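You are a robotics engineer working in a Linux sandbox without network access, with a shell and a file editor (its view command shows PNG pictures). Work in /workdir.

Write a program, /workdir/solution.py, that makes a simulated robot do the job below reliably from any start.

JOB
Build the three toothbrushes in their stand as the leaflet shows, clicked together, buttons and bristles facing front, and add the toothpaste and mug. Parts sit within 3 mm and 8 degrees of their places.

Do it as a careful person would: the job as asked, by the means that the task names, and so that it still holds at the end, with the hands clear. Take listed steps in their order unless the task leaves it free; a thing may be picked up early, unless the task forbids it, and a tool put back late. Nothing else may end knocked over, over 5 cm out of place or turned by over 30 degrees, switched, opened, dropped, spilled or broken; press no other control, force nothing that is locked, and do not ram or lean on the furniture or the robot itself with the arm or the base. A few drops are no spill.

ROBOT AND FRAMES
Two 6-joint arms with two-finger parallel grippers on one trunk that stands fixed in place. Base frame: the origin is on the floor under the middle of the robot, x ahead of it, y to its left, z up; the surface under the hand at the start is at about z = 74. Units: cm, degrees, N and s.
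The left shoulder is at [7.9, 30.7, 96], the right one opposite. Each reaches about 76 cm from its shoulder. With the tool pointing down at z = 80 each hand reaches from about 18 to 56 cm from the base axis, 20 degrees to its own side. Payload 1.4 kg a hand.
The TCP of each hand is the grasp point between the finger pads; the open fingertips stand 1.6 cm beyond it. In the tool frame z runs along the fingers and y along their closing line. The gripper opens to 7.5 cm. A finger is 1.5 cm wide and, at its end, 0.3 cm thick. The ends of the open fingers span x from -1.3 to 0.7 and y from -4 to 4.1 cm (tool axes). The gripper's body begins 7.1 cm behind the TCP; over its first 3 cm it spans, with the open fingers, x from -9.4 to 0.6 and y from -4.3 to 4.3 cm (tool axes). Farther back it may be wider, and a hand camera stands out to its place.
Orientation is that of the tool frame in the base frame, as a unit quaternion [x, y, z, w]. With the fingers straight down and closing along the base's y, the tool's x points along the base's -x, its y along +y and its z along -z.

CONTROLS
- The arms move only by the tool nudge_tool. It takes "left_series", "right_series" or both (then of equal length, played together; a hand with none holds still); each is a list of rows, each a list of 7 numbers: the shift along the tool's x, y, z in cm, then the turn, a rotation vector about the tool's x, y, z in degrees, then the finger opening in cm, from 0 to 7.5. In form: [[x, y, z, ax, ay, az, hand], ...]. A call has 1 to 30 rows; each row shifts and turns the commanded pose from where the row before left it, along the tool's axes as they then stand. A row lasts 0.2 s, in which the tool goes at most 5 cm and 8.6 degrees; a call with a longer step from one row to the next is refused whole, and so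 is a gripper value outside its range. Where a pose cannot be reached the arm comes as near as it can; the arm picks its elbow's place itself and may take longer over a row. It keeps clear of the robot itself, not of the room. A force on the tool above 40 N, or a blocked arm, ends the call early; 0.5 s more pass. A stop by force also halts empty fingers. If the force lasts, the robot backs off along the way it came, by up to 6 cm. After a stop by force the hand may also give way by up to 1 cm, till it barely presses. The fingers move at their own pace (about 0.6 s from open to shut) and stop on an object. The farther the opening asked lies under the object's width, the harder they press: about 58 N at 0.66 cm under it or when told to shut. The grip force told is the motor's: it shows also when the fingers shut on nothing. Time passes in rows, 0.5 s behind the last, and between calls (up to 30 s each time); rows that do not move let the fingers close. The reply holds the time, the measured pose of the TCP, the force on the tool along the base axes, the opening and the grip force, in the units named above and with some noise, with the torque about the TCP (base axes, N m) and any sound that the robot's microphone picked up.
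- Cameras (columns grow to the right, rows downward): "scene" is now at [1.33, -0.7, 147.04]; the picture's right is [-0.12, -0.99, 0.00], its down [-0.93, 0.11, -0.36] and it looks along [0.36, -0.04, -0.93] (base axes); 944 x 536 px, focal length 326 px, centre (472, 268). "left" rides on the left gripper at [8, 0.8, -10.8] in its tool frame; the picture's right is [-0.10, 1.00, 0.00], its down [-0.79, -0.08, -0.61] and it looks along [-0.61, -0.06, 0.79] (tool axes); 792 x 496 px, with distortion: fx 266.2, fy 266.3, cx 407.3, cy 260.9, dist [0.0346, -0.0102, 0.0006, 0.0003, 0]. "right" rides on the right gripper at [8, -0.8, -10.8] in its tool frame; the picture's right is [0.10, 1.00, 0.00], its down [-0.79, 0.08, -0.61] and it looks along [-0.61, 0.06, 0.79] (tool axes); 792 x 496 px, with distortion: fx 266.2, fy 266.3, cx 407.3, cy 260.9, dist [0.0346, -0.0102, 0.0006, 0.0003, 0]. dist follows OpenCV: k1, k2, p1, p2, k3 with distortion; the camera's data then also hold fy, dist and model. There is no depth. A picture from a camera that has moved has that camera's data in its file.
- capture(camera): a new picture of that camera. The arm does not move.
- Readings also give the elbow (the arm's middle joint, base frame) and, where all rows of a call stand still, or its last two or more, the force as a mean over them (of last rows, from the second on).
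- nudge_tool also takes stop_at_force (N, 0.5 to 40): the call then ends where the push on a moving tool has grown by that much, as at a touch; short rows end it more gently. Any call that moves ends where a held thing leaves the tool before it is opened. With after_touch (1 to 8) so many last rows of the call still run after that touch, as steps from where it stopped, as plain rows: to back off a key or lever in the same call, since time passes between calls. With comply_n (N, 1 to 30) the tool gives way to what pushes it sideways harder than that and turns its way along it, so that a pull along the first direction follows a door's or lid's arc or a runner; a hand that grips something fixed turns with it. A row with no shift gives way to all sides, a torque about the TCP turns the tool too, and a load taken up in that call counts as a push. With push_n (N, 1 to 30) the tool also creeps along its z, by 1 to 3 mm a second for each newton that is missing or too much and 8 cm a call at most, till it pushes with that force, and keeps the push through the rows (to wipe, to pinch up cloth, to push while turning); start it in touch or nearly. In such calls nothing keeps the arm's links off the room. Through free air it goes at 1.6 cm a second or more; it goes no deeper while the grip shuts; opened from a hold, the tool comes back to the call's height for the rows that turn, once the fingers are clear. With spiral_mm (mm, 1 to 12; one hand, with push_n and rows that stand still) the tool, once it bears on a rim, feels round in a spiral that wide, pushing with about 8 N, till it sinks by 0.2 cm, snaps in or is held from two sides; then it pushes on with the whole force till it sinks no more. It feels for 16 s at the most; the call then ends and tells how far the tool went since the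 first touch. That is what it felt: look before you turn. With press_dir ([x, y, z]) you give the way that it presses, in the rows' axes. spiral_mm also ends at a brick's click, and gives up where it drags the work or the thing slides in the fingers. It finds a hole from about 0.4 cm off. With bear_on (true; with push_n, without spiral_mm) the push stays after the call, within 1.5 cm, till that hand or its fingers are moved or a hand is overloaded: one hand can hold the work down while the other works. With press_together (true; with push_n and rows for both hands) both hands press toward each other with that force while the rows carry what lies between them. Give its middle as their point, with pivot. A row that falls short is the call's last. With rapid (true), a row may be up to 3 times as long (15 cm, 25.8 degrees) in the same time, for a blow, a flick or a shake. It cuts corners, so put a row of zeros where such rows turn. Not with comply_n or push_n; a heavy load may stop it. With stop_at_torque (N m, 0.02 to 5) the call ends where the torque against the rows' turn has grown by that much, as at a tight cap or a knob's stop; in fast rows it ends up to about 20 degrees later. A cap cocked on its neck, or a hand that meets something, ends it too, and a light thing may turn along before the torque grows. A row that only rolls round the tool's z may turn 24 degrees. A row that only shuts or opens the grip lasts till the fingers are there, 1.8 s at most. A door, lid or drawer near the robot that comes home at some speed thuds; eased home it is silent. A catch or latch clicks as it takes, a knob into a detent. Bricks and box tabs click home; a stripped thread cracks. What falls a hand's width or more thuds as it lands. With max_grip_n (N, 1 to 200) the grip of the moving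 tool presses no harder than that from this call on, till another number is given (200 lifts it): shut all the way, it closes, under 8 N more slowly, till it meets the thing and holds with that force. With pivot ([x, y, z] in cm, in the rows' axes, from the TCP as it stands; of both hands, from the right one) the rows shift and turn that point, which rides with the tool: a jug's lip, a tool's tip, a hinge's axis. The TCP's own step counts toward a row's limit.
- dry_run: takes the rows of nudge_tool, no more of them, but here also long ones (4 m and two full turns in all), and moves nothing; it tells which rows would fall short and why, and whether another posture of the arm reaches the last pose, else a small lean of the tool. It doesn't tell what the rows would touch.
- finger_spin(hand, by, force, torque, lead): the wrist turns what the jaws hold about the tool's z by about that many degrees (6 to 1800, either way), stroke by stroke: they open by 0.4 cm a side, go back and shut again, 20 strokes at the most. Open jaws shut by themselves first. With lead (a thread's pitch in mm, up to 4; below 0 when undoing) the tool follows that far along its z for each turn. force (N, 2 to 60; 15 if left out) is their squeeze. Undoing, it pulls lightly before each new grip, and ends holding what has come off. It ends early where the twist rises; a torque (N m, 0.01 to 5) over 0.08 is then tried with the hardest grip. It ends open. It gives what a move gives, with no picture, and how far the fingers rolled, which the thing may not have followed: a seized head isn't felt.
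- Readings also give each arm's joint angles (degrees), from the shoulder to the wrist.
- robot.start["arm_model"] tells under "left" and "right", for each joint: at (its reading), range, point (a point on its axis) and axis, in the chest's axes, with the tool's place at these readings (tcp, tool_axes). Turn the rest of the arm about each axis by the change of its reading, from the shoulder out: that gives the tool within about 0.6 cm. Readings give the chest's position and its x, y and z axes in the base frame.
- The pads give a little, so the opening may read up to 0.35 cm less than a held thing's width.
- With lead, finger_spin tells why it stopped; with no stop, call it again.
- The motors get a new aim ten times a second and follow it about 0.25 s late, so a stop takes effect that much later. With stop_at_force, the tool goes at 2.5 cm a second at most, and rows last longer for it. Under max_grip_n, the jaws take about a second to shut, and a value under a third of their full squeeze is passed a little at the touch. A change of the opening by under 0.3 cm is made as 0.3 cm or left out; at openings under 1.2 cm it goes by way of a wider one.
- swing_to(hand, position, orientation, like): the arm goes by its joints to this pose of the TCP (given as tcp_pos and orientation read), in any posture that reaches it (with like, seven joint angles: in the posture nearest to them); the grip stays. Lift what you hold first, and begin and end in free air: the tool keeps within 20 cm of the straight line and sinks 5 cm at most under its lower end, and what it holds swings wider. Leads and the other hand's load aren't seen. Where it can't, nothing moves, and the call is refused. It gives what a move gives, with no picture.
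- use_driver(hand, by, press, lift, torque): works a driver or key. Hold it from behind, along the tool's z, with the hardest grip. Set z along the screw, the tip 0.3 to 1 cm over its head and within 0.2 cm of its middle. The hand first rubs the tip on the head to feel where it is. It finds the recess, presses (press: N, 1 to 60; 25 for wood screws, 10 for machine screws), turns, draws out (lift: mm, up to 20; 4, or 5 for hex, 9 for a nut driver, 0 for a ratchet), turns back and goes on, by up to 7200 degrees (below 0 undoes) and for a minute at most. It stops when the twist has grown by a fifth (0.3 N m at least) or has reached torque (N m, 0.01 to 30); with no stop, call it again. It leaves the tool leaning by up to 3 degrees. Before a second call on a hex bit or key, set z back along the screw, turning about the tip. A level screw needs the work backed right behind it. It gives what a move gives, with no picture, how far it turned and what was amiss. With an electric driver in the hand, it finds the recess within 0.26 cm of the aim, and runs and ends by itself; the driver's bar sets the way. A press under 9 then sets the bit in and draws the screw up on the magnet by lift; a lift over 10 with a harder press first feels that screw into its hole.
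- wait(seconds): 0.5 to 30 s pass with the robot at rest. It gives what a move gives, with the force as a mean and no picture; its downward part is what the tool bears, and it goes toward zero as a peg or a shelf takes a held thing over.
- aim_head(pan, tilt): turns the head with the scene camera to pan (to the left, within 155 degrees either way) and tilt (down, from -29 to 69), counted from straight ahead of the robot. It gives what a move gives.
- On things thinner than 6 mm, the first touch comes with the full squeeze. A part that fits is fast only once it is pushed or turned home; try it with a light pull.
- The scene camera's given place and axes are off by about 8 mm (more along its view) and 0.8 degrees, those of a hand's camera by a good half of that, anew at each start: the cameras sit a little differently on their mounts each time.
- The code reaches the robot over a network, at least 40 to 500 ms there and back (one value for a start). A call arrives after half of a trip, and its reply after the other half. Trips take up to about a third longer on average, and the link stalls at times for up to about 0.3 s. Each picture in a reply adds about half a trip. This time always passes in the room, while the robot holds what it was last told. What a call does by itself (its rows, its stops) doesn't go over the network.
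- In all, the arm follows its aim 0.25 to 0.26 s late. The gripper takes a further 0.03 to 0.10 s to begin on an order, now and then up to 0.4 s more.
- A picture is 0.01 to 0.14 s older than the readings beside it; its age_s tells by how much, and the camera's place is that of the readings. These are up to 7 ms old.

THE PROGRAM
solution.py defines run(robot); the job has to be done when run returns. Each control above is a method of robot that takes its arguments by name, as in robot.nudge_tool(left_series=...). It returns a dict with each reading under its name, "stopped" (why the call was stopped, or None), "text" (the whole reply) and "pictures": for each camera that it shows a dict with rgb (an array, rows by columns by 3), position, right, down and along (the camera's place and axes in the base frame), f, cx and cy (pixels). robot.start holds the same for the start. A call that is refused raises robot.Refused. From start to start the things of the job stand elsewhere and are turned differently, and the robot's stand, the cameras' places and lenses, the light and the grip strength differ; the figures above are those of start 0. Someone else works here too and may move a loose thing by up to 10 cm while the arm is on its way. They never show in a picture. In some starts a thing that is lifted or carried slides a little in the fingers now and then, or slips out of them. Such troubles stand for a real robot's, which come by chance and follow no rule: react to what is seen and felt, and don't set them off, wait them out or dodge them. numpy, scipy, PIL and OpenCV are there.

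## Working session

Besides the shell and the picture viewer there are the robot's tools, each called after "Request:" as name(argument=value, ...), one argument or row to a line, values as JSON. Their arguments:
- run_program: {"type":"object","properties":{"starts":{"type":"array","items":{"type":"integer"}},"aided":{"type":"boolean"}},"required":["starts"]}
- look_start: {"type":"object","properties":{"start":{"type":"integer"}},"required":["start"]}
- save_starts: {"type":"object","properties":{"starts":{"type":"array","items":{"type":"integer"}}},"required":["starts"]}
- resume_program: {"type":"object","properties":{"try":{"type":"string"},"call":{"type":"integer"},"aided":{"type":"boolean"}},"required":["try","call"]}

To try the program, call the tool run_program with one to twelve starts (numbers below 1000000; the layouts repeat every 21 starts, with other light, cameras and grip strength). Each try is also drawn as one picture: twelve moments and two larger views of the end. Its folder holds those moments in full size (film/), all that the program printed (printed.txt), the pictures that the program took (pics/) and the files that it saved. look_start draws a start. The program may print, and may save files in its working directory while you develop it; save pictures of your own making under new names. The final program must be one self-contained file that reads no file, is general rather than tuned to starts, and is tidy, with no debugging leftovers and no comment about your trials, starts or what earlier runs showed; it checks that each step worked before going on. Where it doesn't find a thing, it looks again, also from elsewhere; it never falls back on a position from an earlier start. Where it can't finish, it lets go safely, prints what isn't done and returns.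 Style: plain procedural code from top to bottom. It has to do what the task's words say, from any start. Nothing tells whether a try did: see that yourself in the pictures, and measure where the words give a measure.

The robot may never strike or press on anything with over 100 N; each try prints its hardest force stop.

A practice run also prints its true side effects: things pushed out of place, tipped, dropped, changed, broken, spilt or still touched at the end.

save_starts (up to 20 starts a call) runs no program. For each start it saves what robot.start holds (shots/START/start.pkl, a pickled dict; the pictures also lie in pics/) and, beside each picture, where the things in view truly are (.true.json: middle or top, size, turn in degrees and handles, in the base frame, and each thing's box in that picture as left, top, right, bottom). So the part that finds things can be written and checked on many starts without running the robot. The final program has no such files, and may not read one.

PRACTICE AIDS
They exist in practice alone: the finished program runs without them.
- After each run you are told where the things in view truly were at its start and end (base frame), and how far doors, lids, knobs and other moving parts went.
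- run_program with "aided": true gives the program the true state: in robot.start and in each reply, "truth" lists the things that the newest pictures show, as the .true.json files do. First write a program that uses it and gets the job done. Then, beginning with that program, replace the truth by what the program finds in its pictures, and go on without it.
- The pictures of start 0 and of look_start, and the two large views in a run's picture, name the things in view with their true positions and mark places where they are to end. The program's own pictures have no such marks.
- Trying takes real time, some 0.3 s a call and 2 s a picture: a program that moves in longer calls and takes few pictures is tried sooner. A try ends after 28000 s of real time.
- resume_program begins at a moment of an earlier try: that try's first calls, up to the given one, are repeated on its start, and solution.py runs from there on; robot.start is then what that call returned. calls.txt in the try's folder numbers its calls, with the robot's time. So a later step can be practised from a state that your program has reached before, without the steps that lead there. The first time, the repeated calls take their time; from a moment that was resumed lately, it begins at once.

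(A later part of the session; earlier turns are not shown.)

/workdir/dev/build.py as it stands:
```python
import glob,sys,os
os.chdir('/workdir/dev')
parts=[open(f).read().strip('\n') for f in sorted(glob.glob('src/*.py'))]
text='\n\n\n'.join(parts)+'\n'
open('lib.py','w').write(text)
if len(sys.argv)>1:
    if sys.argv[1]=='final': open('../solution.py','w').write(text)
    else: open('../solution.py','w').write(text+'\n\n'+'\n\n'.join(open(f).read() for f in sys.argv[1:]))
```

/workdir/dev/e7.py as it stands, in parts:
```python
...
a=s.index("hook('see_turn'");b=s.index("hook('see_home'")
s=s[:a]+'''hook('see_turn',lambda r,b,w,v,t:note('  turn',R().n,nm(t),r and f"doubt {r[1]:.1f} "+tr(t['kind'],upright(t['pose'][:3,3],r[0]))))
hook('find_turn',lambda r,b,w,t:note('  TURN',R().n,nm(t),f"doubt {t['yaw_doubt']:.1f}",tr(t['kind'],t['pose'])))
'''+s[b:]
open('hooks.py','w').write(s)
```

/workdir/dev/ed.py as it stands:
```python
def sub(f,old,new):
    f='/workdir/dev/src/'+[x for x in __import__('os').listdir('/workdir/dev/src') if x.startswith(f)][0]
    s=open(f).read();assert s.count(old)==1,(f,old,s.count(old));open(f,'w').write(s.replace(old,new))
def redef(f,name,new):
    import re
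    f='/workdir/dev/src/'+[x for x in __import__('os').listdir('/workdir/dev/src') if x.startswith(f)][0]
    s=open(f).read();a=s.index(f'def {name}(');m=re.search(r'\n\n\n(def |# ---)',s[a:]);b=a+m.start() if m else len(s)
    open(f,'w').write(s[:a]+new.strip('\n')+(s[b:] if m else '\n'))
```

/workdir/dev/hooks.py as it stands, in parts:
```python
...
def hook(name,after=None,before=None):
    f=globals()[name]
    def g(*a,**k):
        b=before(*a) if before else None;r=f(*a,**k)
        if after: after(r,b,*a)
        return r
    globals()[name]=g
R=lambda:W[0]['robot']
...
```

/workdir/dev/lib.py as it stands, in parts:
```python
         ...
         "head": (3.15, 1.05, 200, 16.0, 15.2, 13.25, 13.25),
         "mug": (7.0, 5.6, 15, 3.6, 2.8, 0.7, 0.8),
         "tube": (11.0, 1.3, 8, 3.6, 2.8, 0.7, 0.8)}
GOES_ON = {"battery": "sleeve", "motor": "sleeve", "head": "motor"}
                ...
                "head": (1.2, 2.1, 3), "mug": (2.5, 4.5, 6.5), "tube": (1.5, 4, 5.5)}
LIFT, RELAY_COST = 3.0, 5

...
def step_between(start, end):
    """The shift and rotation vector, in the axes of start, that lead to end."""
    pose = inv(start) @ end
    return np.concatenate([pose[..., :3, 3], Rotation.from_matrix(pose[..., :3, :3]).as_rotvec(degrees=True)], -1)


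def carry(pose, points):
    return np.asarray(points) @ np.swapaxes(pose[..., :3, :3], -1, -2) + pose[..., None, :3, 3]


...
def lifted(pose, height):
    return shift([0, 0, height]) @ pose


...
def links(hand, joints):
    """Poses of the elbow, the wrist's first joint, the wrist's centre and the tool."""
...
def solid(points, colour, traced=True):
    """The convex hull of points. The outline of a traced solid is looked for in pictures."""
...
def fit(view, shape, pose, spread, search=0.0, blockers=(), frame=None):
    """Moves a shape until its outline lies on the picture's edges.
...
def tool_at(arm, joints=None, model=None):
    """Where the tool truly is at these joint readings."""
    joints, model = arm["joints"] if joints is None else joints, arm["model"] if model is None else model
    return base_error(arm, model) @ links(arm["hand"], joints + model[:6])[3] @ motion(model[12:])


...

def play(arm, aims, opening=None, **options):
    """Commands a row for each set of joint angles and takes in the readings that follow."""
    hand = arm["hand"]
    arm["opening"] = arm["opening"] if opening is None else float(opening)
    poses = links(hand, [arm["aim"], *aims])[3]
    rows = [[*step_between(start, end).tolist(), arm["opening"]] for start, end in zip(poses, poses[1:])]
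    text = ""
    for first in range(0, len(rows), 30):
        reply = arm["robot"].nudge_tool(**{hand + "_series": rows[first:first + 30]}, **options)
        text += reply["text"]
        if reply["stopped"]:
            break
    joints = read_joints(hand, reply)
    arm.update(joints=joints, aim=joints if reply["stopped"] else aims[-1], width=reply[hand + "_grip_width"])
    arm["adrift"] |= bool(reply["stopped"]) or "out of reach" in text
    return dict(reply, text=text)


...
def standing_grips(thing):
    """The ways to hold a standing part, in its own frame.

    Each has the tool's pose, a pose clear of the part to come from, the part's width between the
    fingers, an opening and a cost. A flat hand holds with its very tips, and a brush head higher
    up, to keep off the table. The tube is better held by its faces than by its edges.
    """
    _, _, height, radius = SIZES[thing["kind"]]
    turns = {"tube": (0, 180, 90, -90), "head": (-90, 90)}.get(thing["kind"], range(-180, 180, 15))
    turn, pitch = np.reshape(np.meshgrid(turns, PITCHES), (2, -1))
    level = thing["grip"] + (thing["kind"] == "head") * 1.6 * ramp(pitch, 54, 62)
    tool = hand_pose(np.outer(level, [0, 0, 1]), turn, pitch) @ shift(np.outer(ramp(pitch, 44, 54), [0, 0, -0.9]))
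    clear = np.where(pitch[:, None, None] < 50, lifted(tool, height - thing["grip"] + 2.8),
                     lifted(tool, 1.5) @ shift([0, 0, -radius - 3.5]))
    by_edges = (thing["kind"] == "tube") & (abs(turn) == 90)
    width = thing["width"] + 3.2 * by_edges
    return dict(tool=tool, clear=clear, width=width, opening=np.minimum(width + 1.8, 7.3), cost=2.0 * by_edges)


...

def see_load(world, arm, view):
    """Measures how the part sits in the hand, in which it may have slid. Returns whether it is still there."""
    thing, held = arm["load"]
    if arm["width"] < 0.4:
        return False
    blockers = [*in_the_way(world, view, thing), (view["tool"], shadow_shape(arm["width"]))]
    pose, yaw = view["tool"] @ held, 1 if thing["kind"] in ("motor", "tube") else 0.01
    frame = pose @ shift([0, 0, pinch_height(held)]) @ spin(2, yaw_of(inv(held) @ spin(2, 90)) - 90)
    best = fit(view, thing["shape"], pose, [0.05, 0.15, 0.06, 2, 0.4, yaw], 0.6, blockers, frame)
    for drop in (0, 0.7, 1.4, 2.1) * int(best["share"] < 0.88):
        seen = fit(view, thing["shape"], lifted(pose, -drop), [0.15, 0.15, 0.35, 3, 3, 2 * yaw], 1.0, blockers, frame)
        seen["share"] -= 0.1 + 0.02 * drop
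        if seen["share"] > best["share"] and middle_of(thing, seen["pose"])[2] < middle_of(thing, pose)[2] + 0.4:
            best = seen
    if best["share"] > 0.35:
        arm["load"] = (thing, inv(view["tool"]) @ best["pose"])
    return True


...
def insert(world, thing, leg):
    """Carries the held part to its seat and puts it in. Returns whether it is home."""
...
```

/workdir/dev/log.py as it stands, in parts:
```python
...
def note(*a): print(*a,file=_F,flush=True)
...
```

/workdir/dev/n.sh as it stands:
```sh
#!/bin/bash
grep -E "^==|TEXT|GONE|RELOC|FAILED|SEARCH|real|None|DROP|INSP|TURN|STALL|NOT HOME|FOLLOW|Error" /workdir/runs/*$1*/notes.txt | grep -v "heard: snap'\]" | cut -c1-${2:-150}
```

View /workdir/dev/a.png

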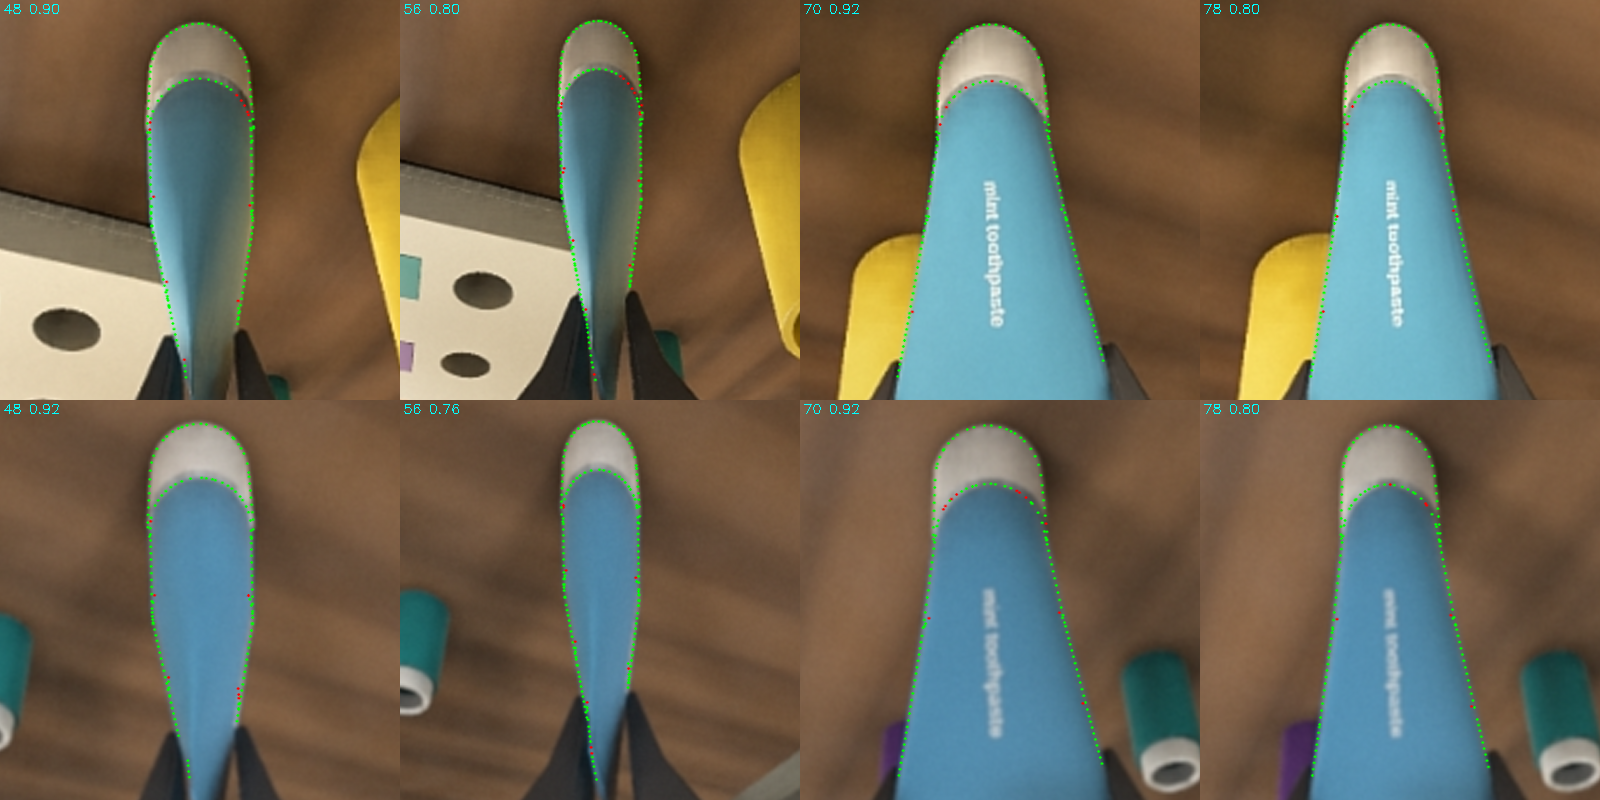

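```bash
cd /workdir/dev; python3 - <<'E'
from ed import *
sub('00','"mug": (7.0, 5.6, 15,','"mug": (7.0, 5.6, 25,')
sub('00','"tube": (11.0, 1.3, 8,','"tube": (11.0, 1.3, 18,')
sub('00','LIFT, RELAY_COST = 3.0, 5','LIFT, RELAY_COST, TUBE_SQUEEZE = 3.0, 5, 0.91')
sub('61','''    width = thing["width"] + 3.2 * by_edges
    return dict(tool=tool, clear=clear, width=width, opening=np.minimum(width + 1.8, 7.3), cost=2.0 * by_edges)''','''    return dict(tool=tool, clear=clear, width=thing["width"] + 2.9 * by_edges,
                opening=np.minimum(thing["width"] + 1.8 + 3.3 * by_edges, 7.3), cost=2.0 * by_edges)''')
sub('80','''def see_load(world, arm, view):''','''def shape_in_hand(thing, held):
    """A held part's shape: the tube gives between the fingers."""
    if thing["kind"] != "tube":
        return thing["shape"]
    squeeze = inv(held) @ np.diag([1, TUBE_SQUEEZE, 1, 1]) @ held
    return [solid(carry(squeeze, piece["points"]), piece["colour"]) for piece in thing["shape"]]


def see_load(world, arm, view):''')
sub('80','''    pose, yaw = view["tool"] @ held, 1 if thing["kind"] in ("motor", "tube") else 0.01
''','''    pose, shape, yaw = view["tool"] @ held, shape_in_hand(thing, held), 1 if thing["kind"] in ("motor", "tube") else 0.01
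''')
sub('80','best = fit(view, thing["shape"], pose, [0.05,','best = fit(view, shape, pose, [0.05,')
sub('80','seen = fit(view, thing["shape"], lifted(pose, -drop)','seen = fit(view, shape, lifted(pose, -drop)')
sub('40','''    poses = links(hand, [arm["aim"], *aims])[3]
    rows = [[*step_between(start, end).tolist(), arm["opening"]] for start, end in zip(poses, poses[1:])]
''','''    rows = [[*step.tolist(), arm["opening"]] for step in rows_through(hand, [arm["aim"], *aims], "rapid" in options)]
''')
sub('40','''def play(arm, aims, opening=None, **options):''','''def rows_through(hand, aims, rapid):
    """The tool's steps through sets of joint angles; a step that is too long for a row is halved."""
    poses = links(hand, aims)[3]
    steps = step_between(poses[:-1], poses[1:])
    sizes = np.maximum(norm(steps[:, :3], axis=1) / 4.9, norm(steps[:, 3:], axis=1) / 8.4) / (3 if rapid else 1)
    long = np.flatnonzero(sizes > 1)
    if len(long):
        return rows_through(hand, np.insert(aims, long + 1, (np.array(aims)[long] + np.array(aims)[long + 1]) / 2, 0), rapid)
    return steps


def play(arm, aims, opening=None, **options):''')
E
cat >> hooks.py <<'E'
hook('set_fingers',lambda r,b,a,*_:note('  grip',R().n,a['width'],r[a['hand']+'_grip_force']))
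E
python3 - <<'E'
s=open('/workdir/dev/hooks.py').read()
# timing of carries
s+='''
hook('route',lambda r,b,w,a,g,o:a['load'] and note('  route',R().n,'top',round(max((tool_at(a,c)@a['load'][1])[2,3] for c in r)-74,1)))
'''
open('/workdir/dev/hooks.py','w').write(s)
E
python3 build.py log.py hooks.py; python3 -c "
from lib import *
print(rows_through('left',[np.array([0,0,90,60,0,0.]),np.array([30,0,90,60,0,0.]),np.array([31,0,90,60,0,0.])],False).round(2))"
```

```text
[[ 0.26  4.53 -0.15 -3.75 -0.   -6.5 ]
 [ 0.26  4.53 -0.15 -3.75 -0.   -6.5 ]
 [ 0.26  4.53 -0.15 -3.75  0.   -6.5 ]
 [ 0.26  4.53 -0.15 -3.75  0.   -6.5 ]
 [ 0.    0.61 -0.   -0.5  -0.   -0.87]]
```

Request:
run_program(
  starts=[72,73,74,75,76,77,78,79,80,81],
  aided=true,
)

```text
start 72: the program ran to its end; ended at 688 s after 313 calls; force stops 0; side effects: none; picture: runs/026_start72/film.png
truly, at the start (base frame, cm): toothbrush stand middle [45.1, 0.9, 75.4], turned -130.0 degrees; battery sleeve middle [56.2, 31.2, 76.4], turned -5.0 degrees; toothbrush battery middle [34.0, 32.9, 76.5], turned -90.0 degrees; battery sleeve middle [42.3, 21.9, 76.4], turned -18.0 degrees; toothbrush battery middle [29.3, 28.1, 76.5], turned -125.0 degrees; battery sleeve middle [39.8, 27.7, 76.4], turned 148.0 degrees; toothbrush battery middle [27.0, -9.4, 76.5], turned 161.0 degrees; toothpaste tube middle [39.8, 37.6, 80.3], turned -112.0 degrees; tooth mug middle [49.8, 31.1, 78.2], turned -160.0 degrees; motor unit middle [33.4, -31.6, 80.0], turned -99.0 degrees; brush head middle [25.3, -36.9, 78.5], turned -99.0 degrees; motor unit middle [32.4, -38.0, 80.0], turned -99.0 degrees; brush head middle [27.3, -24.1, 78.5], turned -99.0 degrees; motor unit middle [34.4,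 -25.2, 80.0], turned -99.0 degrees; brush head middle [26.3, -30.5, 78.5], turned -99.0 degrees; peg board middle [29.9, -31.1, 75.3], turned -99.0 degrees
truly, at the end (base frame, cm): toothbrush stand middle [45.1, 0.9, 75.4], turned -130.0 degrees; battery sleeve middle [54.1, 11.0, 77.2], turned 5.0 degrees; battery sleeve middle [50.1, 6.1, 77.2], turned -25.0 degrees; toothbrush battery middle [29.3, 28.1, 76.5], turned -125.0 degrees; battery sleeve middle [46.0, 1.4, 77.2], turned 108.0 degrees; toothpaste tube middle [41.9, -3.5, 81.1], turned -131.0 degrees; tooth mug middle [37.0, -8.7, 79.0], turned 144.0 degrees; motor unit middle [54.1, 11.0, 84.0], turned -132.0 degrees; brush head middle [53.9, 11.1, 91.1], turned -130.0 degrees; motor unit middle [50.1, 6.1, 84.0], turned -131.0 degrees; brush head middle [49.9, 6.3, 91.1], turned -130.0 degrees; motor unit middle [34.3, -25.2, 80.0], turned -98.0 degrees; brush head middle [26.2, -30.6, 78.5], turned -99.0 degrees; peg board middle [29.9, -31.2, 75.3], turned -98.0 degrees
Not in place: orange sleeve, orange battery, orange motor, orange head

start 73: the program ran to its end; ended at 907 s after 398 calls; force stops 1, the hardest at 40 N; side effects: none; picture: runs/026_start73/film.png
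truly, at the start (base frame, cm): toothbrush stand middle [51.0, 0.0, 75.4], turned -90.0 degrees; battery sleeve middle [45.1, 36.6, 76.4], turned -176.0 degrees; toothbrush battery middle [63.3, -5.5, 76.5], turned 88.0 degrees; battery sleeve middle [49.1, 43.2, 76.4], turned -28.0 degrees; toothbrush battery middle [42.8, 6.9, 76.5], turned 102.0 degrees; battery sleeve middle [51.0, 26.5, 76.4], turned -73.0 degrees; toothbrush battery middle [60.4, -22.0, 76.5], turned 151.0 degrees; toothpaste tube middle [66.1, 30.1, 80.3], turned 174.0 degrees; tooth mug middle [62.7, 10.0, 78.2], turned 12.0 degrees; motor unit middle [49.1, -35.8, 80.0], turned -72.0 degrees; brush head middle [44.3, -44.2, 78.5], turned -72.0 degrees; motor unit middle [51.2, -42.0, 80.0], turned -72.0 degrees; brush head middle [40.3, -31.9, 78.5], turned -72.0 degrees; motor unit middle [47.1, -29.7, 80.0], turned -72.0 degrees; brush head middle [42.3, -38.1, 78.5], turned -72.0 degrees; peg board middle [45.8, -36.9, 75.3], turned -72.0 degrees
truly, at the end (base frame, cm): toothbrush stand middle [51.0, 0.0, 75.4], turned -90.0 degrees; battery sleeve middle [51.5, 13.6, 77.2], turned 165.0 degrees; battery sleeve middle [51.5, 7.1, 77.2], turned -75.0 degrees; battery sleeve middle [51.4, 0.9, 77.2], turned -91.0 degrees; toothpaste tube middle [51.5, -5.5, 81.1], turned -89.0 degrees; tooth mug middle [50.9, -12.6, 79.0], turned 19.0 degrees; motor unit middle [51.5, 13.6, 84.0], turned -93.0 degrees; brush head middle [51.3, 13.6, 91.1], turned -90.0 degrees; motor unit middle [51.5, 7.1, 84.0], turned -92.0 degrees; brush head middle [51.3, 7.1, 91.1], turned -91.0 degrees; motor unit middle [51.4, 0.9, 84.0], turned -92.0 degrees; brush head middle [51.2, 0.9, 91.1], turned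 -89.0 degrees; peg board middle [45.6, -36.9, 75.3], turned -72.0 degrees
All parts are in place.

start 74: the program ran to its end; ended at 887 s after 409 calls; force stops 0; side effects: none; picture: runs/026_start74/film.png
truly, at the start (base frame, cm): toothbrush stand middle [47.2, 3.9, 75.4], turned 102.0 degrees; battery sleeve middle [63.7, 32.5, 76.4], turned -146.0 degrees; toothbrush battery middle [72.4, 22.8, 76.5], turned 143.0 degrees; battery sleeve middle [36.3, 35.1, 76.4], turned -165.0 degrees; toothbrush battery middle [68.9, 18.8, 76.5], turned 74.0 degrees; battery sleeve middle [40.1, 44.2, 76.4], turned 48.0 degrees; toothbrush battery middle [35.9, 13.5, 76.5], turned 129.0 degrees; toothpaste tube middle [42.9, 29.9, 80.3], turned -2.0 degrees; tooth mug middle [53.9, 26.5, 78.2], turned 174.0 degrees; motor unit middle [49.8, -31.0, 80.0], turned -99.0 degrees; brush head middle [41.7, -36.4, 78.5], turned -99.0 degrees; motor unit middle [48.9, -37.4, 80.0], turned -99.0 degrees; brush head middle [43.7, -23.5, 78.5], turned -99.0 degrees; motor unit middle [50.8, -24.6, 80.0], turned -99.0 degrees; brush head middle [42.7, -29.9, 78.5], turned -99.0 degrees; cell block middle [31.0, 12.0, 74.9], turned -90.0 degrees
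truly, at the end (base frame, cm): toothbrush stand middle [47.2, 3.9, 75.4], turned 102.0 degrees; battery sleeve middle [49.5, -9.5, 77.2], turned 177.0 degrees; battery sleeve middle [48.3, -3.3, 77.2], turned 116.0 degrees; battery sleeve middle [47.0, 2.9, 77.2], turned -3.0 degrees; toothpaste tube middle [45.7, 9.1, 81.1], turned -81.0 degrees; tooth mug middle [44.7, 16.0, 79.0], turned 144.0 degrees; motor unit middle [49.5, -9.5, 84.0], turned 101.0 degrees; brush head middle [49.7, -9.4, 91.1], turned 101.0 degrees; motor unit middle [48.3, -3.3, 84.0], turned 100.0 degrees; brush head middle [48.5, -3.3, 91.1], turned 100.0 degrees; motor unit middle [47.0, 2.9, 84.0], turned 103.0 degrees; brush head middle [47.2, 3.0, 91.2], turned 105.0 degrees
All parts are in place.

start 75: the program ran to its end; ended at 954 s after 389 calls; force stops 1, the hardest at 47 N; side effects: tooth block was pushed out of place; picture: runs/026_start75/film.png
truly, at the start (base frame, cm): toothbrush stand middle [47.7, 8.9, 75.4], turned -97.0 degrees; battery sleeve middle [58.7, 43.7, 76.4], turned -39.0 degrees; toothbrush battery middle [41.6, 50.4, 76.5], turned 102.0 degrees; battery sleeve middle [44.8, 43.0, 76.4], turned -60.0 degrees; toothbrush battery middle [32.9, 5.6, 76.5], turned 139.0 degrees; battery sleeve middle [27.5, 38.4, 76.4], turned 113.0 degrees; toothbrush battery middle [34.6, 0.7, 76.5], turned -17.0 degrees; toothpaste tube middle [37.7, 33.9, 80.3], turned 32.0 degrees; tooth mug middle [46.1, 34.4, 78.2], turned -111.0 degrees; motor unit middle [50.2, -19.8, 80.0], turned -70.0 degrees; brush head middle [45.7, -28.4, 78.5], turned -70.0 degrees; motor unit middle [52.5, -25.9, 80.0], turned -70.0 degrees; brush head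 middle [41.2, -16.2, 78.5], turned -70.0 degrees; motor unit middle [47.9, -13.7, 80.0], turned -70.0 degrees; brush head middle [43.5, -22.3, 78.5], turned -70.0 degrees; cell block middle [31.0, 22.0, 74.9], turned -90.0 degrees
truly, at the end (base frame, cm): toothbrush stand middle [47.7, 8.9, 75.4], turned -97.0 degrees; battery sleeve middle [49.7, 22.2, 77.2], turned -60.0 degrees; battery sleeve middle [48.9, 16.0, 77.2], turned -82.0 degrees; toothbrush battery middle [32.6, -0.5, 76.5], turned 100.0 degrees; battery sleeve middle [48.1, 9.7, 77.2], turned 119.0 degrees; toothpaste tube middle [47.4, 3.5, 81.1], turned 79.0 degrees; tooth mug middle [46.1, -3.6, 79.0], turned -178.0 degrees; motor unit middle [52.0, -25.0, 80.0], turned -42.0 degrees; brush head middle [52.1, -34.7, 78.5], turned -42.0 degrees; motor unit middle [48.9, 16.0, 84.0], turned -100.0 degrees; brush head middle [48.7, 16.1, 91.1], turned -97.0 degrees; motor unit middle [48.1, 9.7, 84.0], turned -100.0 degrees; brush head middle [47.9, 9.7, 91.1], turned -95.0 degrees
Not in place: teal sleeve, teal battery, teal motor, teal head

start 76: the program ran to its end; ended at 804 s after 374 calls; force stops 0; side effects: none; picture: runs/026_start76/film.png
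truly, at the start (base frame, cm): toothbrush stand middle [39.5, -0.4, 75.4], turned 180.0 degrees; battery sleeve middle [42.7, 51.6, 76.4], turned 164.0 degrees; toothbrush battery middle [30.0, 34.8, 76.5], turned -133.0 degrees; battery sleeve middle [65.2, 28.6, 76.4], turned -75.0 degrees; toothbrush battery middle [21.7, 6.8, 76.5], turned 47.0 degrees; battery sleeve middle [47.9, 44.6, 76.4], turned -8.0 degrees; toothbrush battery middle [34.6, 42.0, 76.5], turned -81.0 degrees; toothpaste tube middle [41.0, 20.1, 80.3], turned -12.0 degrees; tooth mug middle [47.8, 37.3, 78.2], turned 75.0 degrees; motor unit middle [50.4, -24.6, 80.0], turned -105.0 degrees; brush head middle [41.8, -29.0, 78.5], turned -105.0 degrees; motor unit middle [48.8, -30.9, 80.0], turned -105.0 degrees; brush head middle [45.2, -16.5, 78.5], turned -105.0 degrees; motor unit middle [52.1, -18.3, 80.0], turned -105.0 degrees; brush head middle [43.5, -22.8, 78.5], turned -105.0 degrees; cell block middle [26.0, 22.0, 74.9], turned -90.0 degrees
truly, at the end (base frame, cm): toothbrush stand middle [39.5, -0.3, 75.4], turned 180.0 degrees; toothpaste tube middle [34.1, -0.6, 81.1], turned 2.0 degrees; tooth mug middle [27.1, -0.2, 79.0], turned 0.0 degrees; motor unit middle [53.0, -0.8, 84.0], turned -178.0 degrees; brush head middle [53.0, -0.6, 91.1], turned -180.0 degrees; motor unit middle [46.7, -0.7, 84.0], turned 179.0 degrees; brush head middle [46.7, -0.5, 91.1], turned -179.0 degrees; motor unit middle [40.4, -0.7, 84.0], turned -180.0 degrees; brush head middle [40.4, -0.5, 91.1], turned 178.0 degrees; cell block middle [26.0, 22.0, 74.9], turned -90.0 degrees
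All parts are in place.

start 77: the program ran to its end; ended at 1108 s after 446 calls; force stops 1, the hardest at 43 N; side effects: tooth orange motor on the floor; tooth orange head on the floor; picture: runs/026_start77/film.png
truly, at the start (base frame, cm): toothbrush stand middle [47.7, 11.2, 75.4], turned -65.0 degrees; battery sleeve middle [42.8, 43.3, 76.4], turned 23.0 degrees; toothbrush battery middle [31.7, 12.9, 76.5], turned -90.0 degrees; battery sleeve middle [67.0, 35.3, 76.4], turned 154.0 degrees; toothbrush battery middle [43.6, 38.9, 76.5], turned -19.0 degrees; battery sleeve middle [36.6, 44.3, 76.4], turned 41.0 degrees; toothbrush battery middle [26.7, -6.3, 76.5], turned 126.0 degrees; toothpaste tube middle [51.4, 49.6, 80.3], turned 166.0 degrees; tooth mug middle [52.9, 39.3, 78.2], turned 72.0 degrees; motor unit middle [56.3, -18.5, 80.0], turned -76.0 degrees; brush head middle [50.9, -26.5, 78.5], turned -76.0 degrees; motor unit middle [57.9, -24.8, 80.0], turned -76.0 degrees; brush head middle [47.8, -13.9, 78.5], turned -76.0 degrees; motor unit middle [54.8, -12.2, 80.0], turned -76.0 degrees; brush head middle [49.4, -20.2, 78.5], turned -76.0 degrees; cell block middle [31.0, 27.0, 74.9], turned -90.0 degrees
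truly, at the end (base frame, cm): toothbrush stand middle [47.7, 11.2, 75.4], turned -65.0 degrees; battery sleeve middle [42.4, 23.7, 77.2], turned -49.0 degrees; battery sleeve middle [45.0, 17.8, 77.2], turned 115.0 degrees; toothbrush battery middle [47.8, 12.3, 77.7], turned -52.0 degrees; battery sleeve middle [47.7, 12.2, 77.2], turned 11.0 degrees; toothpaste tube middle [50.4, 6.4, 81.1], turned 115.0 degrees; tooth mug middle [52.9, -0.2, 79.0], turned 22.0 degrees; motor unit middle [42.4, 23.7, 84.0], turned -65.0 degrees; brush head middle [42.3, 23.6, 91.1], turned -65.0 degrees; motor unit middle [45.0, 17.8, 84.0], turned -66.0 degrees; brush head middle [44.8, 17.7, 91.1], turned -65.0 degrees; cell block middle [31.0, 27.0, 74.9], turned -90.0 degrees
All parts are in place.

start 78: the program ran to its end; ended at 1560 s after 581 calls; force stops 0; side effects: none; picture: runs/026_start78/film.png
truly, at the start (base frame, cm): toothbrush stand middle [46.0, 10.0, 75.4], turned -90.0 degrees; battery sleeve middle [63.0, 56.5, 76.4], turned 64.0 degrees; toothbrush battery middle [37.2, 13.1, 76.5], turned 67.0 degrees; battery sleeve middle [47.9, 43.9, 76.4], turned 179.0 degrees; toothbrush battery middle [34.6, 8.2, 76.5], turned -13.0 degrees; battery sleeve middle [37.7, 49.5, 76.4], turned 9.0 degrees; toothbrush battery middle [37.0, 3.4, 76.5], turned 151.0 degrees; toothpaste tube middle [49.4, 35.2, 80.3], turned 153.0 degrees; tooth mug middle [54.4, 22.3, 78.2], turned -1.0 degrees; motor unit middle [51.3, -19.4, 80.0], turned -65.0 degrees; brush head middle [47.6, -28.3, 78.5], turned -65.0 degrees; motor unit middle [54.1, -25.2, 80.0], turned -65.0 degrees; brush head middle [42.0, -16.6, 78.5], turned -65.0 degrees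; motor unit middle [48.5, -13.5, 80.0], turned -65.0 degrees; brush head middle [44.8, -22.5, 78.5], turned -65.0 degrees; cell block middle [31.0, 22.0, 74.9], turned -90.0 degrees
truly, at the end (base frame, cm): toothbrush stand middle [46.0, 10.0, 75.4], turned -90.0 degrees; battery sleeve middle [46.4, 23.5, 77.2], turned 14.0 degrees; battery sleeve middle [35.4, 30.4, 75.2], turned 146.0 degrees; battery sleeve middle [46.4, 10.9, 77.2], turned -45.0 degrees; toothpaste tube middle [46.6, 2.7, 82.1], turned 109.0 degrees; tooth mug middle [46.0, -2.6, 79.1], turned -7.0 degrees; motor unit middle [46.4, 23.5, 84.0], turned -90.0 degrees; brush head middle [46.2, 23.5, 91.1], turned -90.0 degrees; motor unit middle [49.3, 44.9, 75.2], turned -69.0 degrees; brush head middle [56.1, 47.5, 75.3], turned -69.0 degrees; motor unit middle [46.4, 10.9, 84.0], turned -91.0 degrees; brush head middle [46.2, 10.9, 91.1], turned -90.0 degrees; cell block middle [30.5, 22.6, 74.9], turned -90.0 degrees
Not in place: purple head, tube

start 79: the program ran to its end; ended at 1233 s after 456 calls; force stops 0; side effects: none; picture: runs/026_start79/film.png
truly, at the start (base frame, cm): toothbrush stand middle [40.4, 6.9, 75.4], turned -87.0 degrees; battery sleeve middle [20.9, 21.4, 76.4], turned 87.0 degrees; toothbrush battery middle [30.8, -3.7, 76.5], turned 136.0 degrees; battery sleeve middle [27.1, 5.5, 76.4], turned 61.0 degrees; toothbrush battery middle [55.3, 11.2, 76.5], turned -107.0 degrees; battery sleeve middle [31.7, 42.6, 76.4], turned -32.0 degrees; toothbrush battery middle [37.5, 36.3, 76.5], turned -129.0 degrees; tooth mug middle [52.3, 22.8, 78.2], turned -131.0 degrees; motor unit middle [50.5, -23.8, 80.0], turned -108.0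 degrees; brush head middle [41.6, -27.8, 78.5], turned -108.0 degrees; motor unit middle [48.4, -30.0, 80.0], turned -108.0 degrees; brush head middle [45.6, -15.4, 78.5], turned -108.0 degrees; motor unit middle [52.5, -17.7, 80.0], turned -108.0 degrees; brush head middle [43.6, -21.6, 78.5], turned -108.0 degrees; cell block middle [26.0, 22.0, 74.9], turned -90.0 degrees; peg board middle [47.1, -22.8, 75.3], turned -108.0 degrees
truly, at the end (base frame, cm): toothbrush stand middle [40.4, 6.8, 75.4], turned -87.0 degrees; battery sleeve middle [40.0, 20.3, 77.2], turned -11.0 degrees; battery sleeve middle [40.4, 14.0, 77.2], turned 79.0 degrees; battery sleeve middle [40.8, 7.7, 77.2], turned -104.0 degrees; toothpaste tube middle [41.1, 1.5, 81.1], turned -86.0 degrees; tooth mug middle [41.0, -5.7, 79.0], turned -160.0 degrees; motor unit middle [40.0, 20.3, 84.0], turned -90.0 degrees; brush head middle [39.8, 20.3, 91.1], turned -86.0 degrees; motor unit middle [40.4, 14.0, 84.0], turned -86.0 degrees; brush head middle [40.2, 14.0, 91.1], turned -88.0 degrees; motor unit middle [40.8, 7.7, 84.0], turned -85.0 degrees; brush head middle [40.6, 7.7, 91.1], turned -84.0 degrees; cell block middle [26.0, 22.0, 74.9], turned -90.0 degrees
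All parts are in place.

start 80: the program ran to its end; ended at 1245 s after 506 calls; force stops 0; side effects: none; picture: runs/026_start80/film.png
truly, at the start (base frame, cm): toothbrush stand middle [61.7, -4.0, 75.4], turned 68.0 degrees; battery sleeve middle [47.4, 12.8, 76.4], turned 46.0 degrees; toothbrush battery middle [56.2, 26.4, 76.5], turned -52.0 degrees; battery sleeve middle [41.3, 36.2, 76.4], turned -100.0 degrees; toothbrush battery middle [37.9, 25.1, 76.5], turned -61.0 degrees; battery sleeve middle [47.9, 18.4, 76.4], turned -171.0 degrees; toothbrush battery middle [48.3, 4.6, 76.5], turned -177.0 degrees; toothpaste tube middle [59.6, 37.4, 80.3], turned 101.0 degrees; tooth mug middle [66.4, 24.7, 78.2], turned 52.0 degrees; motor unit middle [48.3, -36.6, 80.0], turned -112.0 degrees; brush head middle [39.2, -40.0, 78.5], turned -112.0 degrees; motor unit middle [45.9, -42.7, 80.0], turned -112.0 degrees; brush head middle [44.0, -28.0, 78.5], turned -112.0 degrees; motor unit middle [50.7, -30.6, 80.0], turned -112.0 degrees; brush head middle [41.6, -34.0, 78.5], turned -112.0 degrees; peg board middle [45.0, -35.4, 75.3], turned -112.0 degrees
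truly, at the end (base frame, cm): toothbrush stand middle [61.6, -4.0, 75.4], turned 68.0 degrees; battery sleeve middle [56.1, -16.3, 77.2], turned 14.0 degrees; battery sleeve middle [58.5, -10.5, 77.2], turned 170.0 degrees; battery sleeve middle [60.9, -4.6, 77.2], turned 173.0 degrees; toothpaste tube middle [63.3, 1.1, 81.1], turned 66.0 degrees; tooth mug middle [66.3, 7.5, 79.0], turned 29.0 degrees; motor unit middle [56.1, -16.3, 84.0], turned 68.0 degrees; brush head middle [56.3, -16.4, 91.1], turned 67.0 degrees; motor unit middle [58.5, -10.5, 84.0], turned 67.0 degrees; brush head middle [58.7, -10.6, 91.1], turned 66.0 degrees; motor unit middle [60.9, -4.6, 84.0], turned 68.0 degrees; brush head middle [61.1, -4.7, 91.1], turned 68.0 degrees; peg board middle [44.8, -35.2, 75.3], turned -112.0 degrees
All parts are in place.

start 81: the program ran to its end; ended at 1099 s after 406 calls; force stops 0; side effects: none; picture: runs/026_start81/film.png
truly, at the start (base frame, cm): toothbrush stand middle [42.6, -1.2, 75.4], turned -100.0 degrees; battery sleeve middle [39.9, 20.2, 76.4], turned 33.0 degrees; toothbrush battery middle [27.6, 32.6, 76.5], turned -130.0 degrees; battery sleeve middle [57.5, 21.4, 76.4], turned 29.0 degrees; toothbrush battery middle [57.5, 11.5, 76.5], turned -78.0 degrees; battery sleeve middle [67.9, 31.0, 76.4], turned -120.0 degrees; toothbrush battery middle [27.0, 1.4, 76.5], turned 3.0 degrees; toothpaste tube middle [56.2, -0.2, 80.3], turned -107.0 degrees; tooth mug middle [40.0, 27.1, 78.2], turned -89.0 degrees; motor unit middle [45.9, -30.0, 80.0], turned -53.0 degrees; brush head middle [44.0, -39.5, 78.5], turned -53.0 degrees; motor unit middle [49.8, -35.2, 80.0], turned -53.0 degrees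; brush head middle [36.2, -29.1, 78.5], turned -53.0 degrees; motor unit middle [42.0, -24.8, 80.0], turned -53.0 degrees; brush head middle [40.1, -34.3, 78.5], turned -53.0 degrees; peg board middle [43.1, -32.1, 75.3], turned -53.0 degrees
truly, at the end (base frame, cm): toothbrush stand middle [42.6, -1.2, 75.4], turned -100.0 degrees; battery sleeve middle [45.3, 12.0, 77.2], turned 53.0 degrees; battery sleeve middle [44.2, 5.8, 77.2], turned 19.0 degrees; battery sleeve middle [43.1, -0.4, 77.2], turned -175.0 degrees; toothbrush battery middle [27.0, 1.4, 76.5], turned 3.0 degrees; toothpaste tube middle [33.0, 1.1, 75.3], turned 143.0 degrees; tooth mug middle [40.3, -13.5, 79.0], turned -139.0 degrees; motor unit middle [45.8, -30.0, 80.0], turned -53.0 degrees; brush head middle [43.9, -39.5, 78.5], turned -53.0 degrees; motor unit middle [44.2, 5.8, 84.0], turned -86.0 degrees; brush head middle [44.0, 5.8, 91.1], turned -81.0 degrees; motor unit middle [43.1, -0.4, 84.0], turned -103.0 degrees; brush head middle [42.9, -0.4, 91.1], turned -103.0 degrees; peg board middle [43.0, -32.1, 75.3], turned -53.0 degrees
Not in place: teal sleeve, teal battery, teal motor, teal head, tube
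```

```bash
cd /workdir/dev; for s in 72 73 74 75 76; do echo "#### $s"; ./n.sh 026_start$s 135 | grep -v "^==" ; done
```

```text
#### 72
  NOT HOME 91
  INSPECT 97 sleeve.o True [45.21  3.47 75.92] tilt 121 to 131 |true [ 0.86 -1.18  1.28] z74.8 t0
  STALL sleeve.o 1
  STALL sleeve.o 2
  STALL sleeve.o 3
  STALL sleeve.o 4
   # 260 TEXT ['heard: snap', 'stopped in row 8 (left hand): the arm was blocked; the commanded pose is now the measured one']
  TURN 289 tube.b doubt 1.7 |true [-0.06  0.06  0.  ] z74.0 t0 y-0
real 665 cpu 69
#### 73
  NOT HOME 53
  INSPECT 58 sleeve.t True [52.06 14.1  77.2 ] tilt 0 to 0 |true [-0.1   0.08  0.  ] z74.8 t0
  NOT HOME 99
  INSPECT 106 sleeve.o True [51.79  1.58 77.2 ] tilt 0 to 0 |true [0.02 0.   0.  ] z74.8 t0
   # 267 TEXT ['heard: snap', 'stopped in row 8 (right hand): the arm was blocked; the commanded pose is now the measured one']
   # 307 TEXT ['heard: snap', 'stopped in row 7 (left hand): the force on the tool passed its limit at 40 N (the readings are from afte
  TURN 358 tube.b doubt 2.7 |true [ 0.09  0.04 -0.  ] z74.0 t0 y-1
real 814 cpu 55
#### 74
   # 278 TEXT ['heard: snap', 'stopped in row 8 (right hand): the arm was blocked; the commanded pose is now the measured one']
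  TURN 384 tube.b doubt 2.8 |true [ 0.19 -0.01  0.  ] z74.0 t0 y-1
real 819 cpu 60
#### 75
  INSPECT 41 mug.y True [44.68 34.18 78.25] tilt 0 to 0 |true [-0.08 -0.07 -0.05] z74.0 t0
  NOT HOME 64
  INSPECT 69 sleeve.t True [48.02 21.89 76.71] tilt 81 to -11 |true [ 0.05 -0.02  0.49] z74.8 t0
  STALL sleeve.t 1
  STALL sleeve.t 2
  NOT HOME 91
  INSPECT 96 sleeve.p True [47.24 15.73 77.2 ] tilt 0 to 0 |true [-0.04 -0.05  0.  ] z74.8 t0
   # 110 TEXT ["left hand out of reach, approached as far as the arm can: row 5 (row 5: the arm would meet the robot's body; short by 1
   # 111 TEXT ["left hand out of reach, approached as far as the arm can: row 1 (row 1: the arm would meet the robot's body; short by 0
   # 113 TEXT ['stopped in row 17 (left hand): the force on the tool passed its limit at 47 N (the readings are from after the stop); t
   # 115 TEXT ['stopped in row 20 (left hand): the arm was blocked; the commanded pose is now the measured one']
   # 116 TEXT ['stopped in row 7 (left hand): the arm was blocked; the commanded pose is now the measured one']
   # 117 TEXT ["left hand out of reach, approached as far as the arm can: row 16 (row 16: the arm would meet the robot's body; short by
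   # 118 TEXT ["left hand out of reach, approached as far as the arm can: row 1 (row 1: the arm would meet the robot's body; short by 0
   # 119 TEXT ["left hand out of reach, approached as far as the arm can: row 1 (row 1: the arm would meet the robot's body; short by 1
  seat 0.00 None
  FOLLOW STAND [-0.  0.  0.  0.  0. -0.]
  seat 0.00 None
  STALL sleeve.o 1
  GONE 138 head.t
  GONE 141 head.t
  RELOCATE 141 head.t True [ 51.02 -35.34  77.75] tilt 0 to 103 |true [-0.84  0.28  0.75] z74.8 t0 y-14
  NOT HOME 152
  GONE 153 board.g
  GONE 153 block.g
  GONE 153 battery.t
  GONE 153 battery.p
  GONE 153 motor.t
  GONE 153 motor.p
  GONE 153 motor.o
  GONE 153 head.p
  GONE 153 head.o
  GONE 155 board.g
  GONE 155 block.g
  GONE 155 battery.t
  RELOCATE 155 battery.t True [30.82 -0.74 76.45] tilt 0 to 119 |true [-0.08  0.09  0.05] z74.0 t0
  GONE 155 battery.p
  RELOCATE 155 battery.p True [ 33.33 -37.76  76.45] tilt 0 to -129 |true [-0.17  0.08  0.05] z74.0 t0
  INSPECT 159 sleeve.o False None 
  STALL sleeve.o 2
  INSPECT 166 battery.t True [30.66 -0.63 76.45] tilt 0 to 0 |true [ 0.07 -0.02  0.05] z74.0 t0
  INSPECT 172 battery.p True [ 32.97 -37.77  76.45] tilt 0 to 0 |true [0.18 0.09 0.05] z74.0 t0
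  INSPECT 177 head.t True [ 50.33 -35.18  78.55] tilt 0 to 0 |true [-0.14  0.12 -0.05] z74.8 t0 y-13
  STALL sleeve.t 3
  SEARCH sleeve.o
  RELOCATE 181 sleeve.o True [46.84  9.45 76.4 ] tilt 0 to -76 |true [-0.49 -0.07  0.8 ] z74.8 t0
  INSPECT 187 sleeve.o True [46.42  9.43 77.2 ] tilt 0 to 0 |true [-0.08 -0.04  0.  ] z74.8 t0
  STALL sleeve.t 4
   # 252 TEXT ['heard: snap', 'stopped in row 7 (right hand): the arm was blocked; the commanded pose is now the measured one']
  TURN 366 tube.b doubt 1.6 |true [-0.05  0.1   0.  ] z74.0 t0 y0
real 826 cpu 81
#### 76
  INSPECT 39 mug.y True [47.51 37.62 78.25] tilt 0 to 0 |true [ 0.28 -0.17 -0.05] z74.0 t0
  NOT HOME 102
  INSPECT 107 sleeve.o True [40.45 -0.46 77.2 ] tilt 0 to 0 |true [-0.09 -0.19  0.  ] z74.8 t0
  GONE 119 motor.t
  TURN 352 tube.b doubt 2.7 |true [ 0.22  0.02 -0.  ] z74.0 t0 y-1
real 745 cpu 51
```

```bash
cd /workdir/dev; for s in 77 78 79 80 81; do echo "#### $s"; ./n.sh 026_start$s 135 | grep -v "^==" ; done
```

```text
#### 77
  INSPECT 40 mug.y True [52.78 39.78 78.25] tilt 0 to 0 |true [ 0.02 -0.05 -0.05] z74.0 t0
  NOT HOME 101
  INSPECT 106 sleeve.o True [48.04 12.67 77.2 ] tilt 0 to 0 |true [-0.07 -0.11  0.  ] z74.8 t0
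   # 183 TEXT ['heard: snap', 'stopped in row 8 (right hand): the arm was blocked; the commanded pose is now the measured one']
   # 206 TEXT ['heard: snap', 'stopped in row 7 (right hand): the arm was blocked; the commanded pose is now the measured one']
   # 248 TEXT ['stopped in row 8 (right hand): the arm was blocked; the commanded pose is now the measured one']
   # 249 TEXT ['heard: snap', 'stopped in row 7 (right hand): the arm was blocked; the commanded pose is now the measured one']
   # 291 TEXT ['stopped in row 7 (right hand): the arm was blocked; the commanded pose is now the measured one']
   # 292 TEXT ['heard: snap', 'stopped in row 6 (right hand): the force on the tool passed its limit at 43 N (the readings are from aft
  TURN 320 tube.b doubt 1.7 |true [ 0.1  -0.06  0.  ] z74.0 t0 y-1
   # 330 TEXT ['heard: pop, thud']
   # 350 TEXT ['heard: thud, thud']
  NOT HOME 351
  INSPECT 357 tube.b True [42.53  1.73 76.64] tilt 81 to 25 |true [-0.11  0.06 -0.24] z74.0 t82 y-0
  INSPECT 378 tube.b True [ 41.01 -25.83  75.6 ] tilt 95 to 160 |true [-2.93  1.5  -0.3 ] z72.5 t95 y-10
  RELOCATE 382 tube.b False [ 41.01 -25.83  75.6 ] tilt 95 to 160 |true [-2.93  1.5  -0.3 ] z72.5 t95 y-10
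  TAKE FAILED width 5.18
  STALL tube.b 1
  INSPECT 387 tube.b False None 
  STALL tube.b 2
  SEARCH tube.b
  RELOCATE 390 tube.b True [ 36.04 -23.14  80.3 ] tilt 0 to 66 |true [ 2.02 -1.26 -5.  ] z72.5 t95 y-47
  INSPECT 396 tube.b True [ 37.99 -24.5   75.6 ] tilt 94 to -27 |true [ 0.08  0.12 -0.3 ] z72.5 t95 y-1
  TURN 421 tube.b doubt 1.7 |true [-0.8   0.46  0.  ] z74.0 t0 y-0
real 972 cpu 70
#### 78
  NOT HOME 74
  INSPECT 79 sleeve.p True [47.21 17.9  77.2 ] tilt 0 to 0 |true [ 0.11 -0.08  0.  ] z74.8 t0
  NOT HOME 100
  INSPECT 106 sleeve.o True [47.22 11.65 77.2 ] tilt 0 to 0 |true [-0.02 -0.13  0.  ] z74.8 t0
  STALL head.p 1
  GONE 368 head.p
  GONE 370 head.p
  RELOCATE 370 head.p True [29.8  12.08 77.75] tilt 0 to -104 |true [ 9.4  -0.71 -0.85] z75.5 t83 y9
  INSPECT 389 head.p True [26.75 13.9  75.49] tilt 86 to -21 |true [12.45 -2.52  1.51] z75.5 t84 y173
  RELOCATE 393 head.p True [26.32 13.93 74.7 ] tilt 90 to -19 |true [12.89 -2.55  2.3 ] z75.5 t84 y-174
  TAKE FAILED width 2.18
  STALL head.p 2
  INSPECT 400 head.p True [32.26 13.92 76.1 ] tilt 86 to 151 |true [ 6.95 -2.55  0.9 ] z75.5 t84 y15
  RELOCATE 405 head.p True [26.96 13.18 74.7 ] tilt 90 to -22 |true [12.24 -1.8   2.3 ] z75.5 t84 y-171
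  TAKE FAILED width 2.22
  STALL head.p 3
  INSPECT 412 head.p True [39.22 11.9  76.5 ] tilt 87 to -10 |true [-0.02 -0.55  0.5 ] z75.5 t84 y155
  INSPECT 436 head.p True [38.63 41.8  74.7 ] tilt 91 to 76 |true [ 0.26 -0.35  0.6 ] z74.3 t90 y-1
   # 446 TEXT ['heard: pop']
  turn 455 head.p None
  turn 457 head.p None
  turn 459 head.p None
  turn 461 head.p None
  turn 463 head.p None
  turn 465 head.p None
  TURN 465 head.p doubt 180.0 |true [ 1.23  0.12 -2.45] z74.3 t90 y-24
  STALL head.p 4
  TURN 491 tube.b doubt 1.6 |true [0.02 0.05 0.  ] z74.0 t0 y-0
  NOT HOME 549
  TAKE FAILED width 3.06
  STALL tube.b 1
  GONE 559 head.p
  GONE 561 head.p
  RELOCATE 561 head.p True [34.82 31.15 77.75] tilt 0 to 100 |true [12.34 -7.   13.35] z87.3 t0 y-150
  RELOCATE 563 tube.b True [66.65 -3.97 75.6 ] tilt 90 to 146 |true [-19.4    7.33   6.6 ] z75.4 t23 y42
  TAKE FAILED width 6.4
  STALL tube.b 2
  INSPECT 569 tube.b False None 
  STALL tube.b 3
  SEARCH tube.b
  RELOCATE 572 tube.b True [50.68  3.86 75.6 ] tilt 90 to -25 |true [-3.41 -0.45  6.6 ] z75.4 t23 y33
  INSPECT 577 tube.b True [47.14  4.51 79.72] tilt 12 to -90 |true [ 0.33 -1.19  2.38] z75.3 t25 y49
  STALL tube.b 4
real 1397 cpu 106
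#### 79
  NOT HOME 77
  INSPECT 83 sleeve.p True [40.59 13.64 77.2 ] tilt 0 to 0 |true [-0.09 -0.12  0.  ] z74.8 t0
  NOT HOME 105
  INSPECT 111 sleeve.o True [40.99  7.33 77.2 ] tilt 0 to 0 |true [-0.07 -0.21  0.  ] z74.8 t0
   # 213 TEXT ['heard: snap', 'stopped in row 7 (right hand): the arm was blocked; the commanded pose is now the measured one']
  TURN 347 tube.b doubt 2.8 |true [-0.27  0.1   0.  ] z74.0 t0 y0
  STALL tube.b 1
real 1131 cpu 61
#### 80
  INSPECT 39 mug.y True [65.98 25.69 78.25] tilt 0 to 0 |true [ 0.05 -0.26 -0.05] z74.0 t0
  FOLLOW STAND [ 0.57 -0.58  0.    0.    0.   -0.14]
  TAKE FAILED width 3.17
  STALL battery.t 1
  TAKE FAILED width 3.17
  STALL battery.t 2
  TAKE FAILED width 4.25
  STALL motor.p 1
   # 418 TEXT ['heard: snap', 'stopped in row 7 (left hand): the arm was blocked; the commanded pose is now the measured one']
  TURN 445 tube.b doubt 2.4 |true [1.03 0.18 0.  ] z74.0 t0 y-1
  NOT HOME 467
real 1077 cpu 71
#### 81
  NOT HOME 54
  INSPECT 60 sleeve.t True [45.98 10.57 77.  ] tilt 142 to -84 |true [-0.21  0.69  0.2 ] z74.8 t0
  GONE 61 mug.y
  GONE 63 mug.y
  RELOCATE 63 mug.y True [49.14 26.72 78.25] tilt 0 to 59 |true [ 0.12 -0.07 -0.05] z74.0 t0
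  TAKE FAILED width 4.39
  STALL sleeve.t 1
  TAKE FAILED width 4.39
  STALL sleeve.t 2
  INSPECT 85 mug.y True [49.04 26.74 78.25] tilt 0 to 0 |true [ 0.22 -0.1  -0.05] z74.0 t0
  NOT HOME 108
  INSPECT 115 sleeve.p True [44.65  5.24 77.2 ] tilt 0 to 0 |true [-0.   -0.08  0.  ] z74.8 t0
  STALL sleeve.t 3
  STALL sleeve.t 4
  TURN 292 tube.b doubt 1.7 |true [ 0.03 -0.06  0.  ] z74.0 t0 y-0
  STALL tube.b 1
  RELOCATE 371 tube.b True [35.75  2.78 75.6 ] tilt 90 to -138 |true [-2.32 -2.37 -0.3 ] z72.5 t95 y11
  TAKE FAILED width 3.09
  STALL tube.b 2
  INSPECT 378 tube.b True [33.38  0.43 75.6 ] tilt 93 to 52 |true [ 0.04 -0.01 -0.3 ] z72.5 t95 y-1
   # 382 TEXT ['the left forearm leant on something, up to 4 N']
   # 384 TEXT ['the left forearm leant on something, up to 21 N', 'stopped in row 9 (left hand): the arm was blocked; the commanded pos
   # 386 TEXT ['the left forearm leant on something, up to 20 N', 'stopped in row 17 (left hand): the arm was blocked (forearm on somet
   # 389 TEXT ['the left forearm leant on something, up to 5 N']
  TAKE FAILED width 5.21
  STALL tube.b 3
   # 393 TEXT ['the left forearm leant on something, up to 5 N']
   # 395 TEXT ['the left forearm leant on something, up to 26 N', 'stopped in row 11 (left hand): the arm was blocked; the commanded po
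   # 397 TEXT ['the left forearm leant on something, up to 20 N', 'stopped in row 17 (left hand): the arm was blocked (forearm on somet
  TAKE FAILED width 5.21
  STALL tube.b 4
real 1040 cpu 77
```

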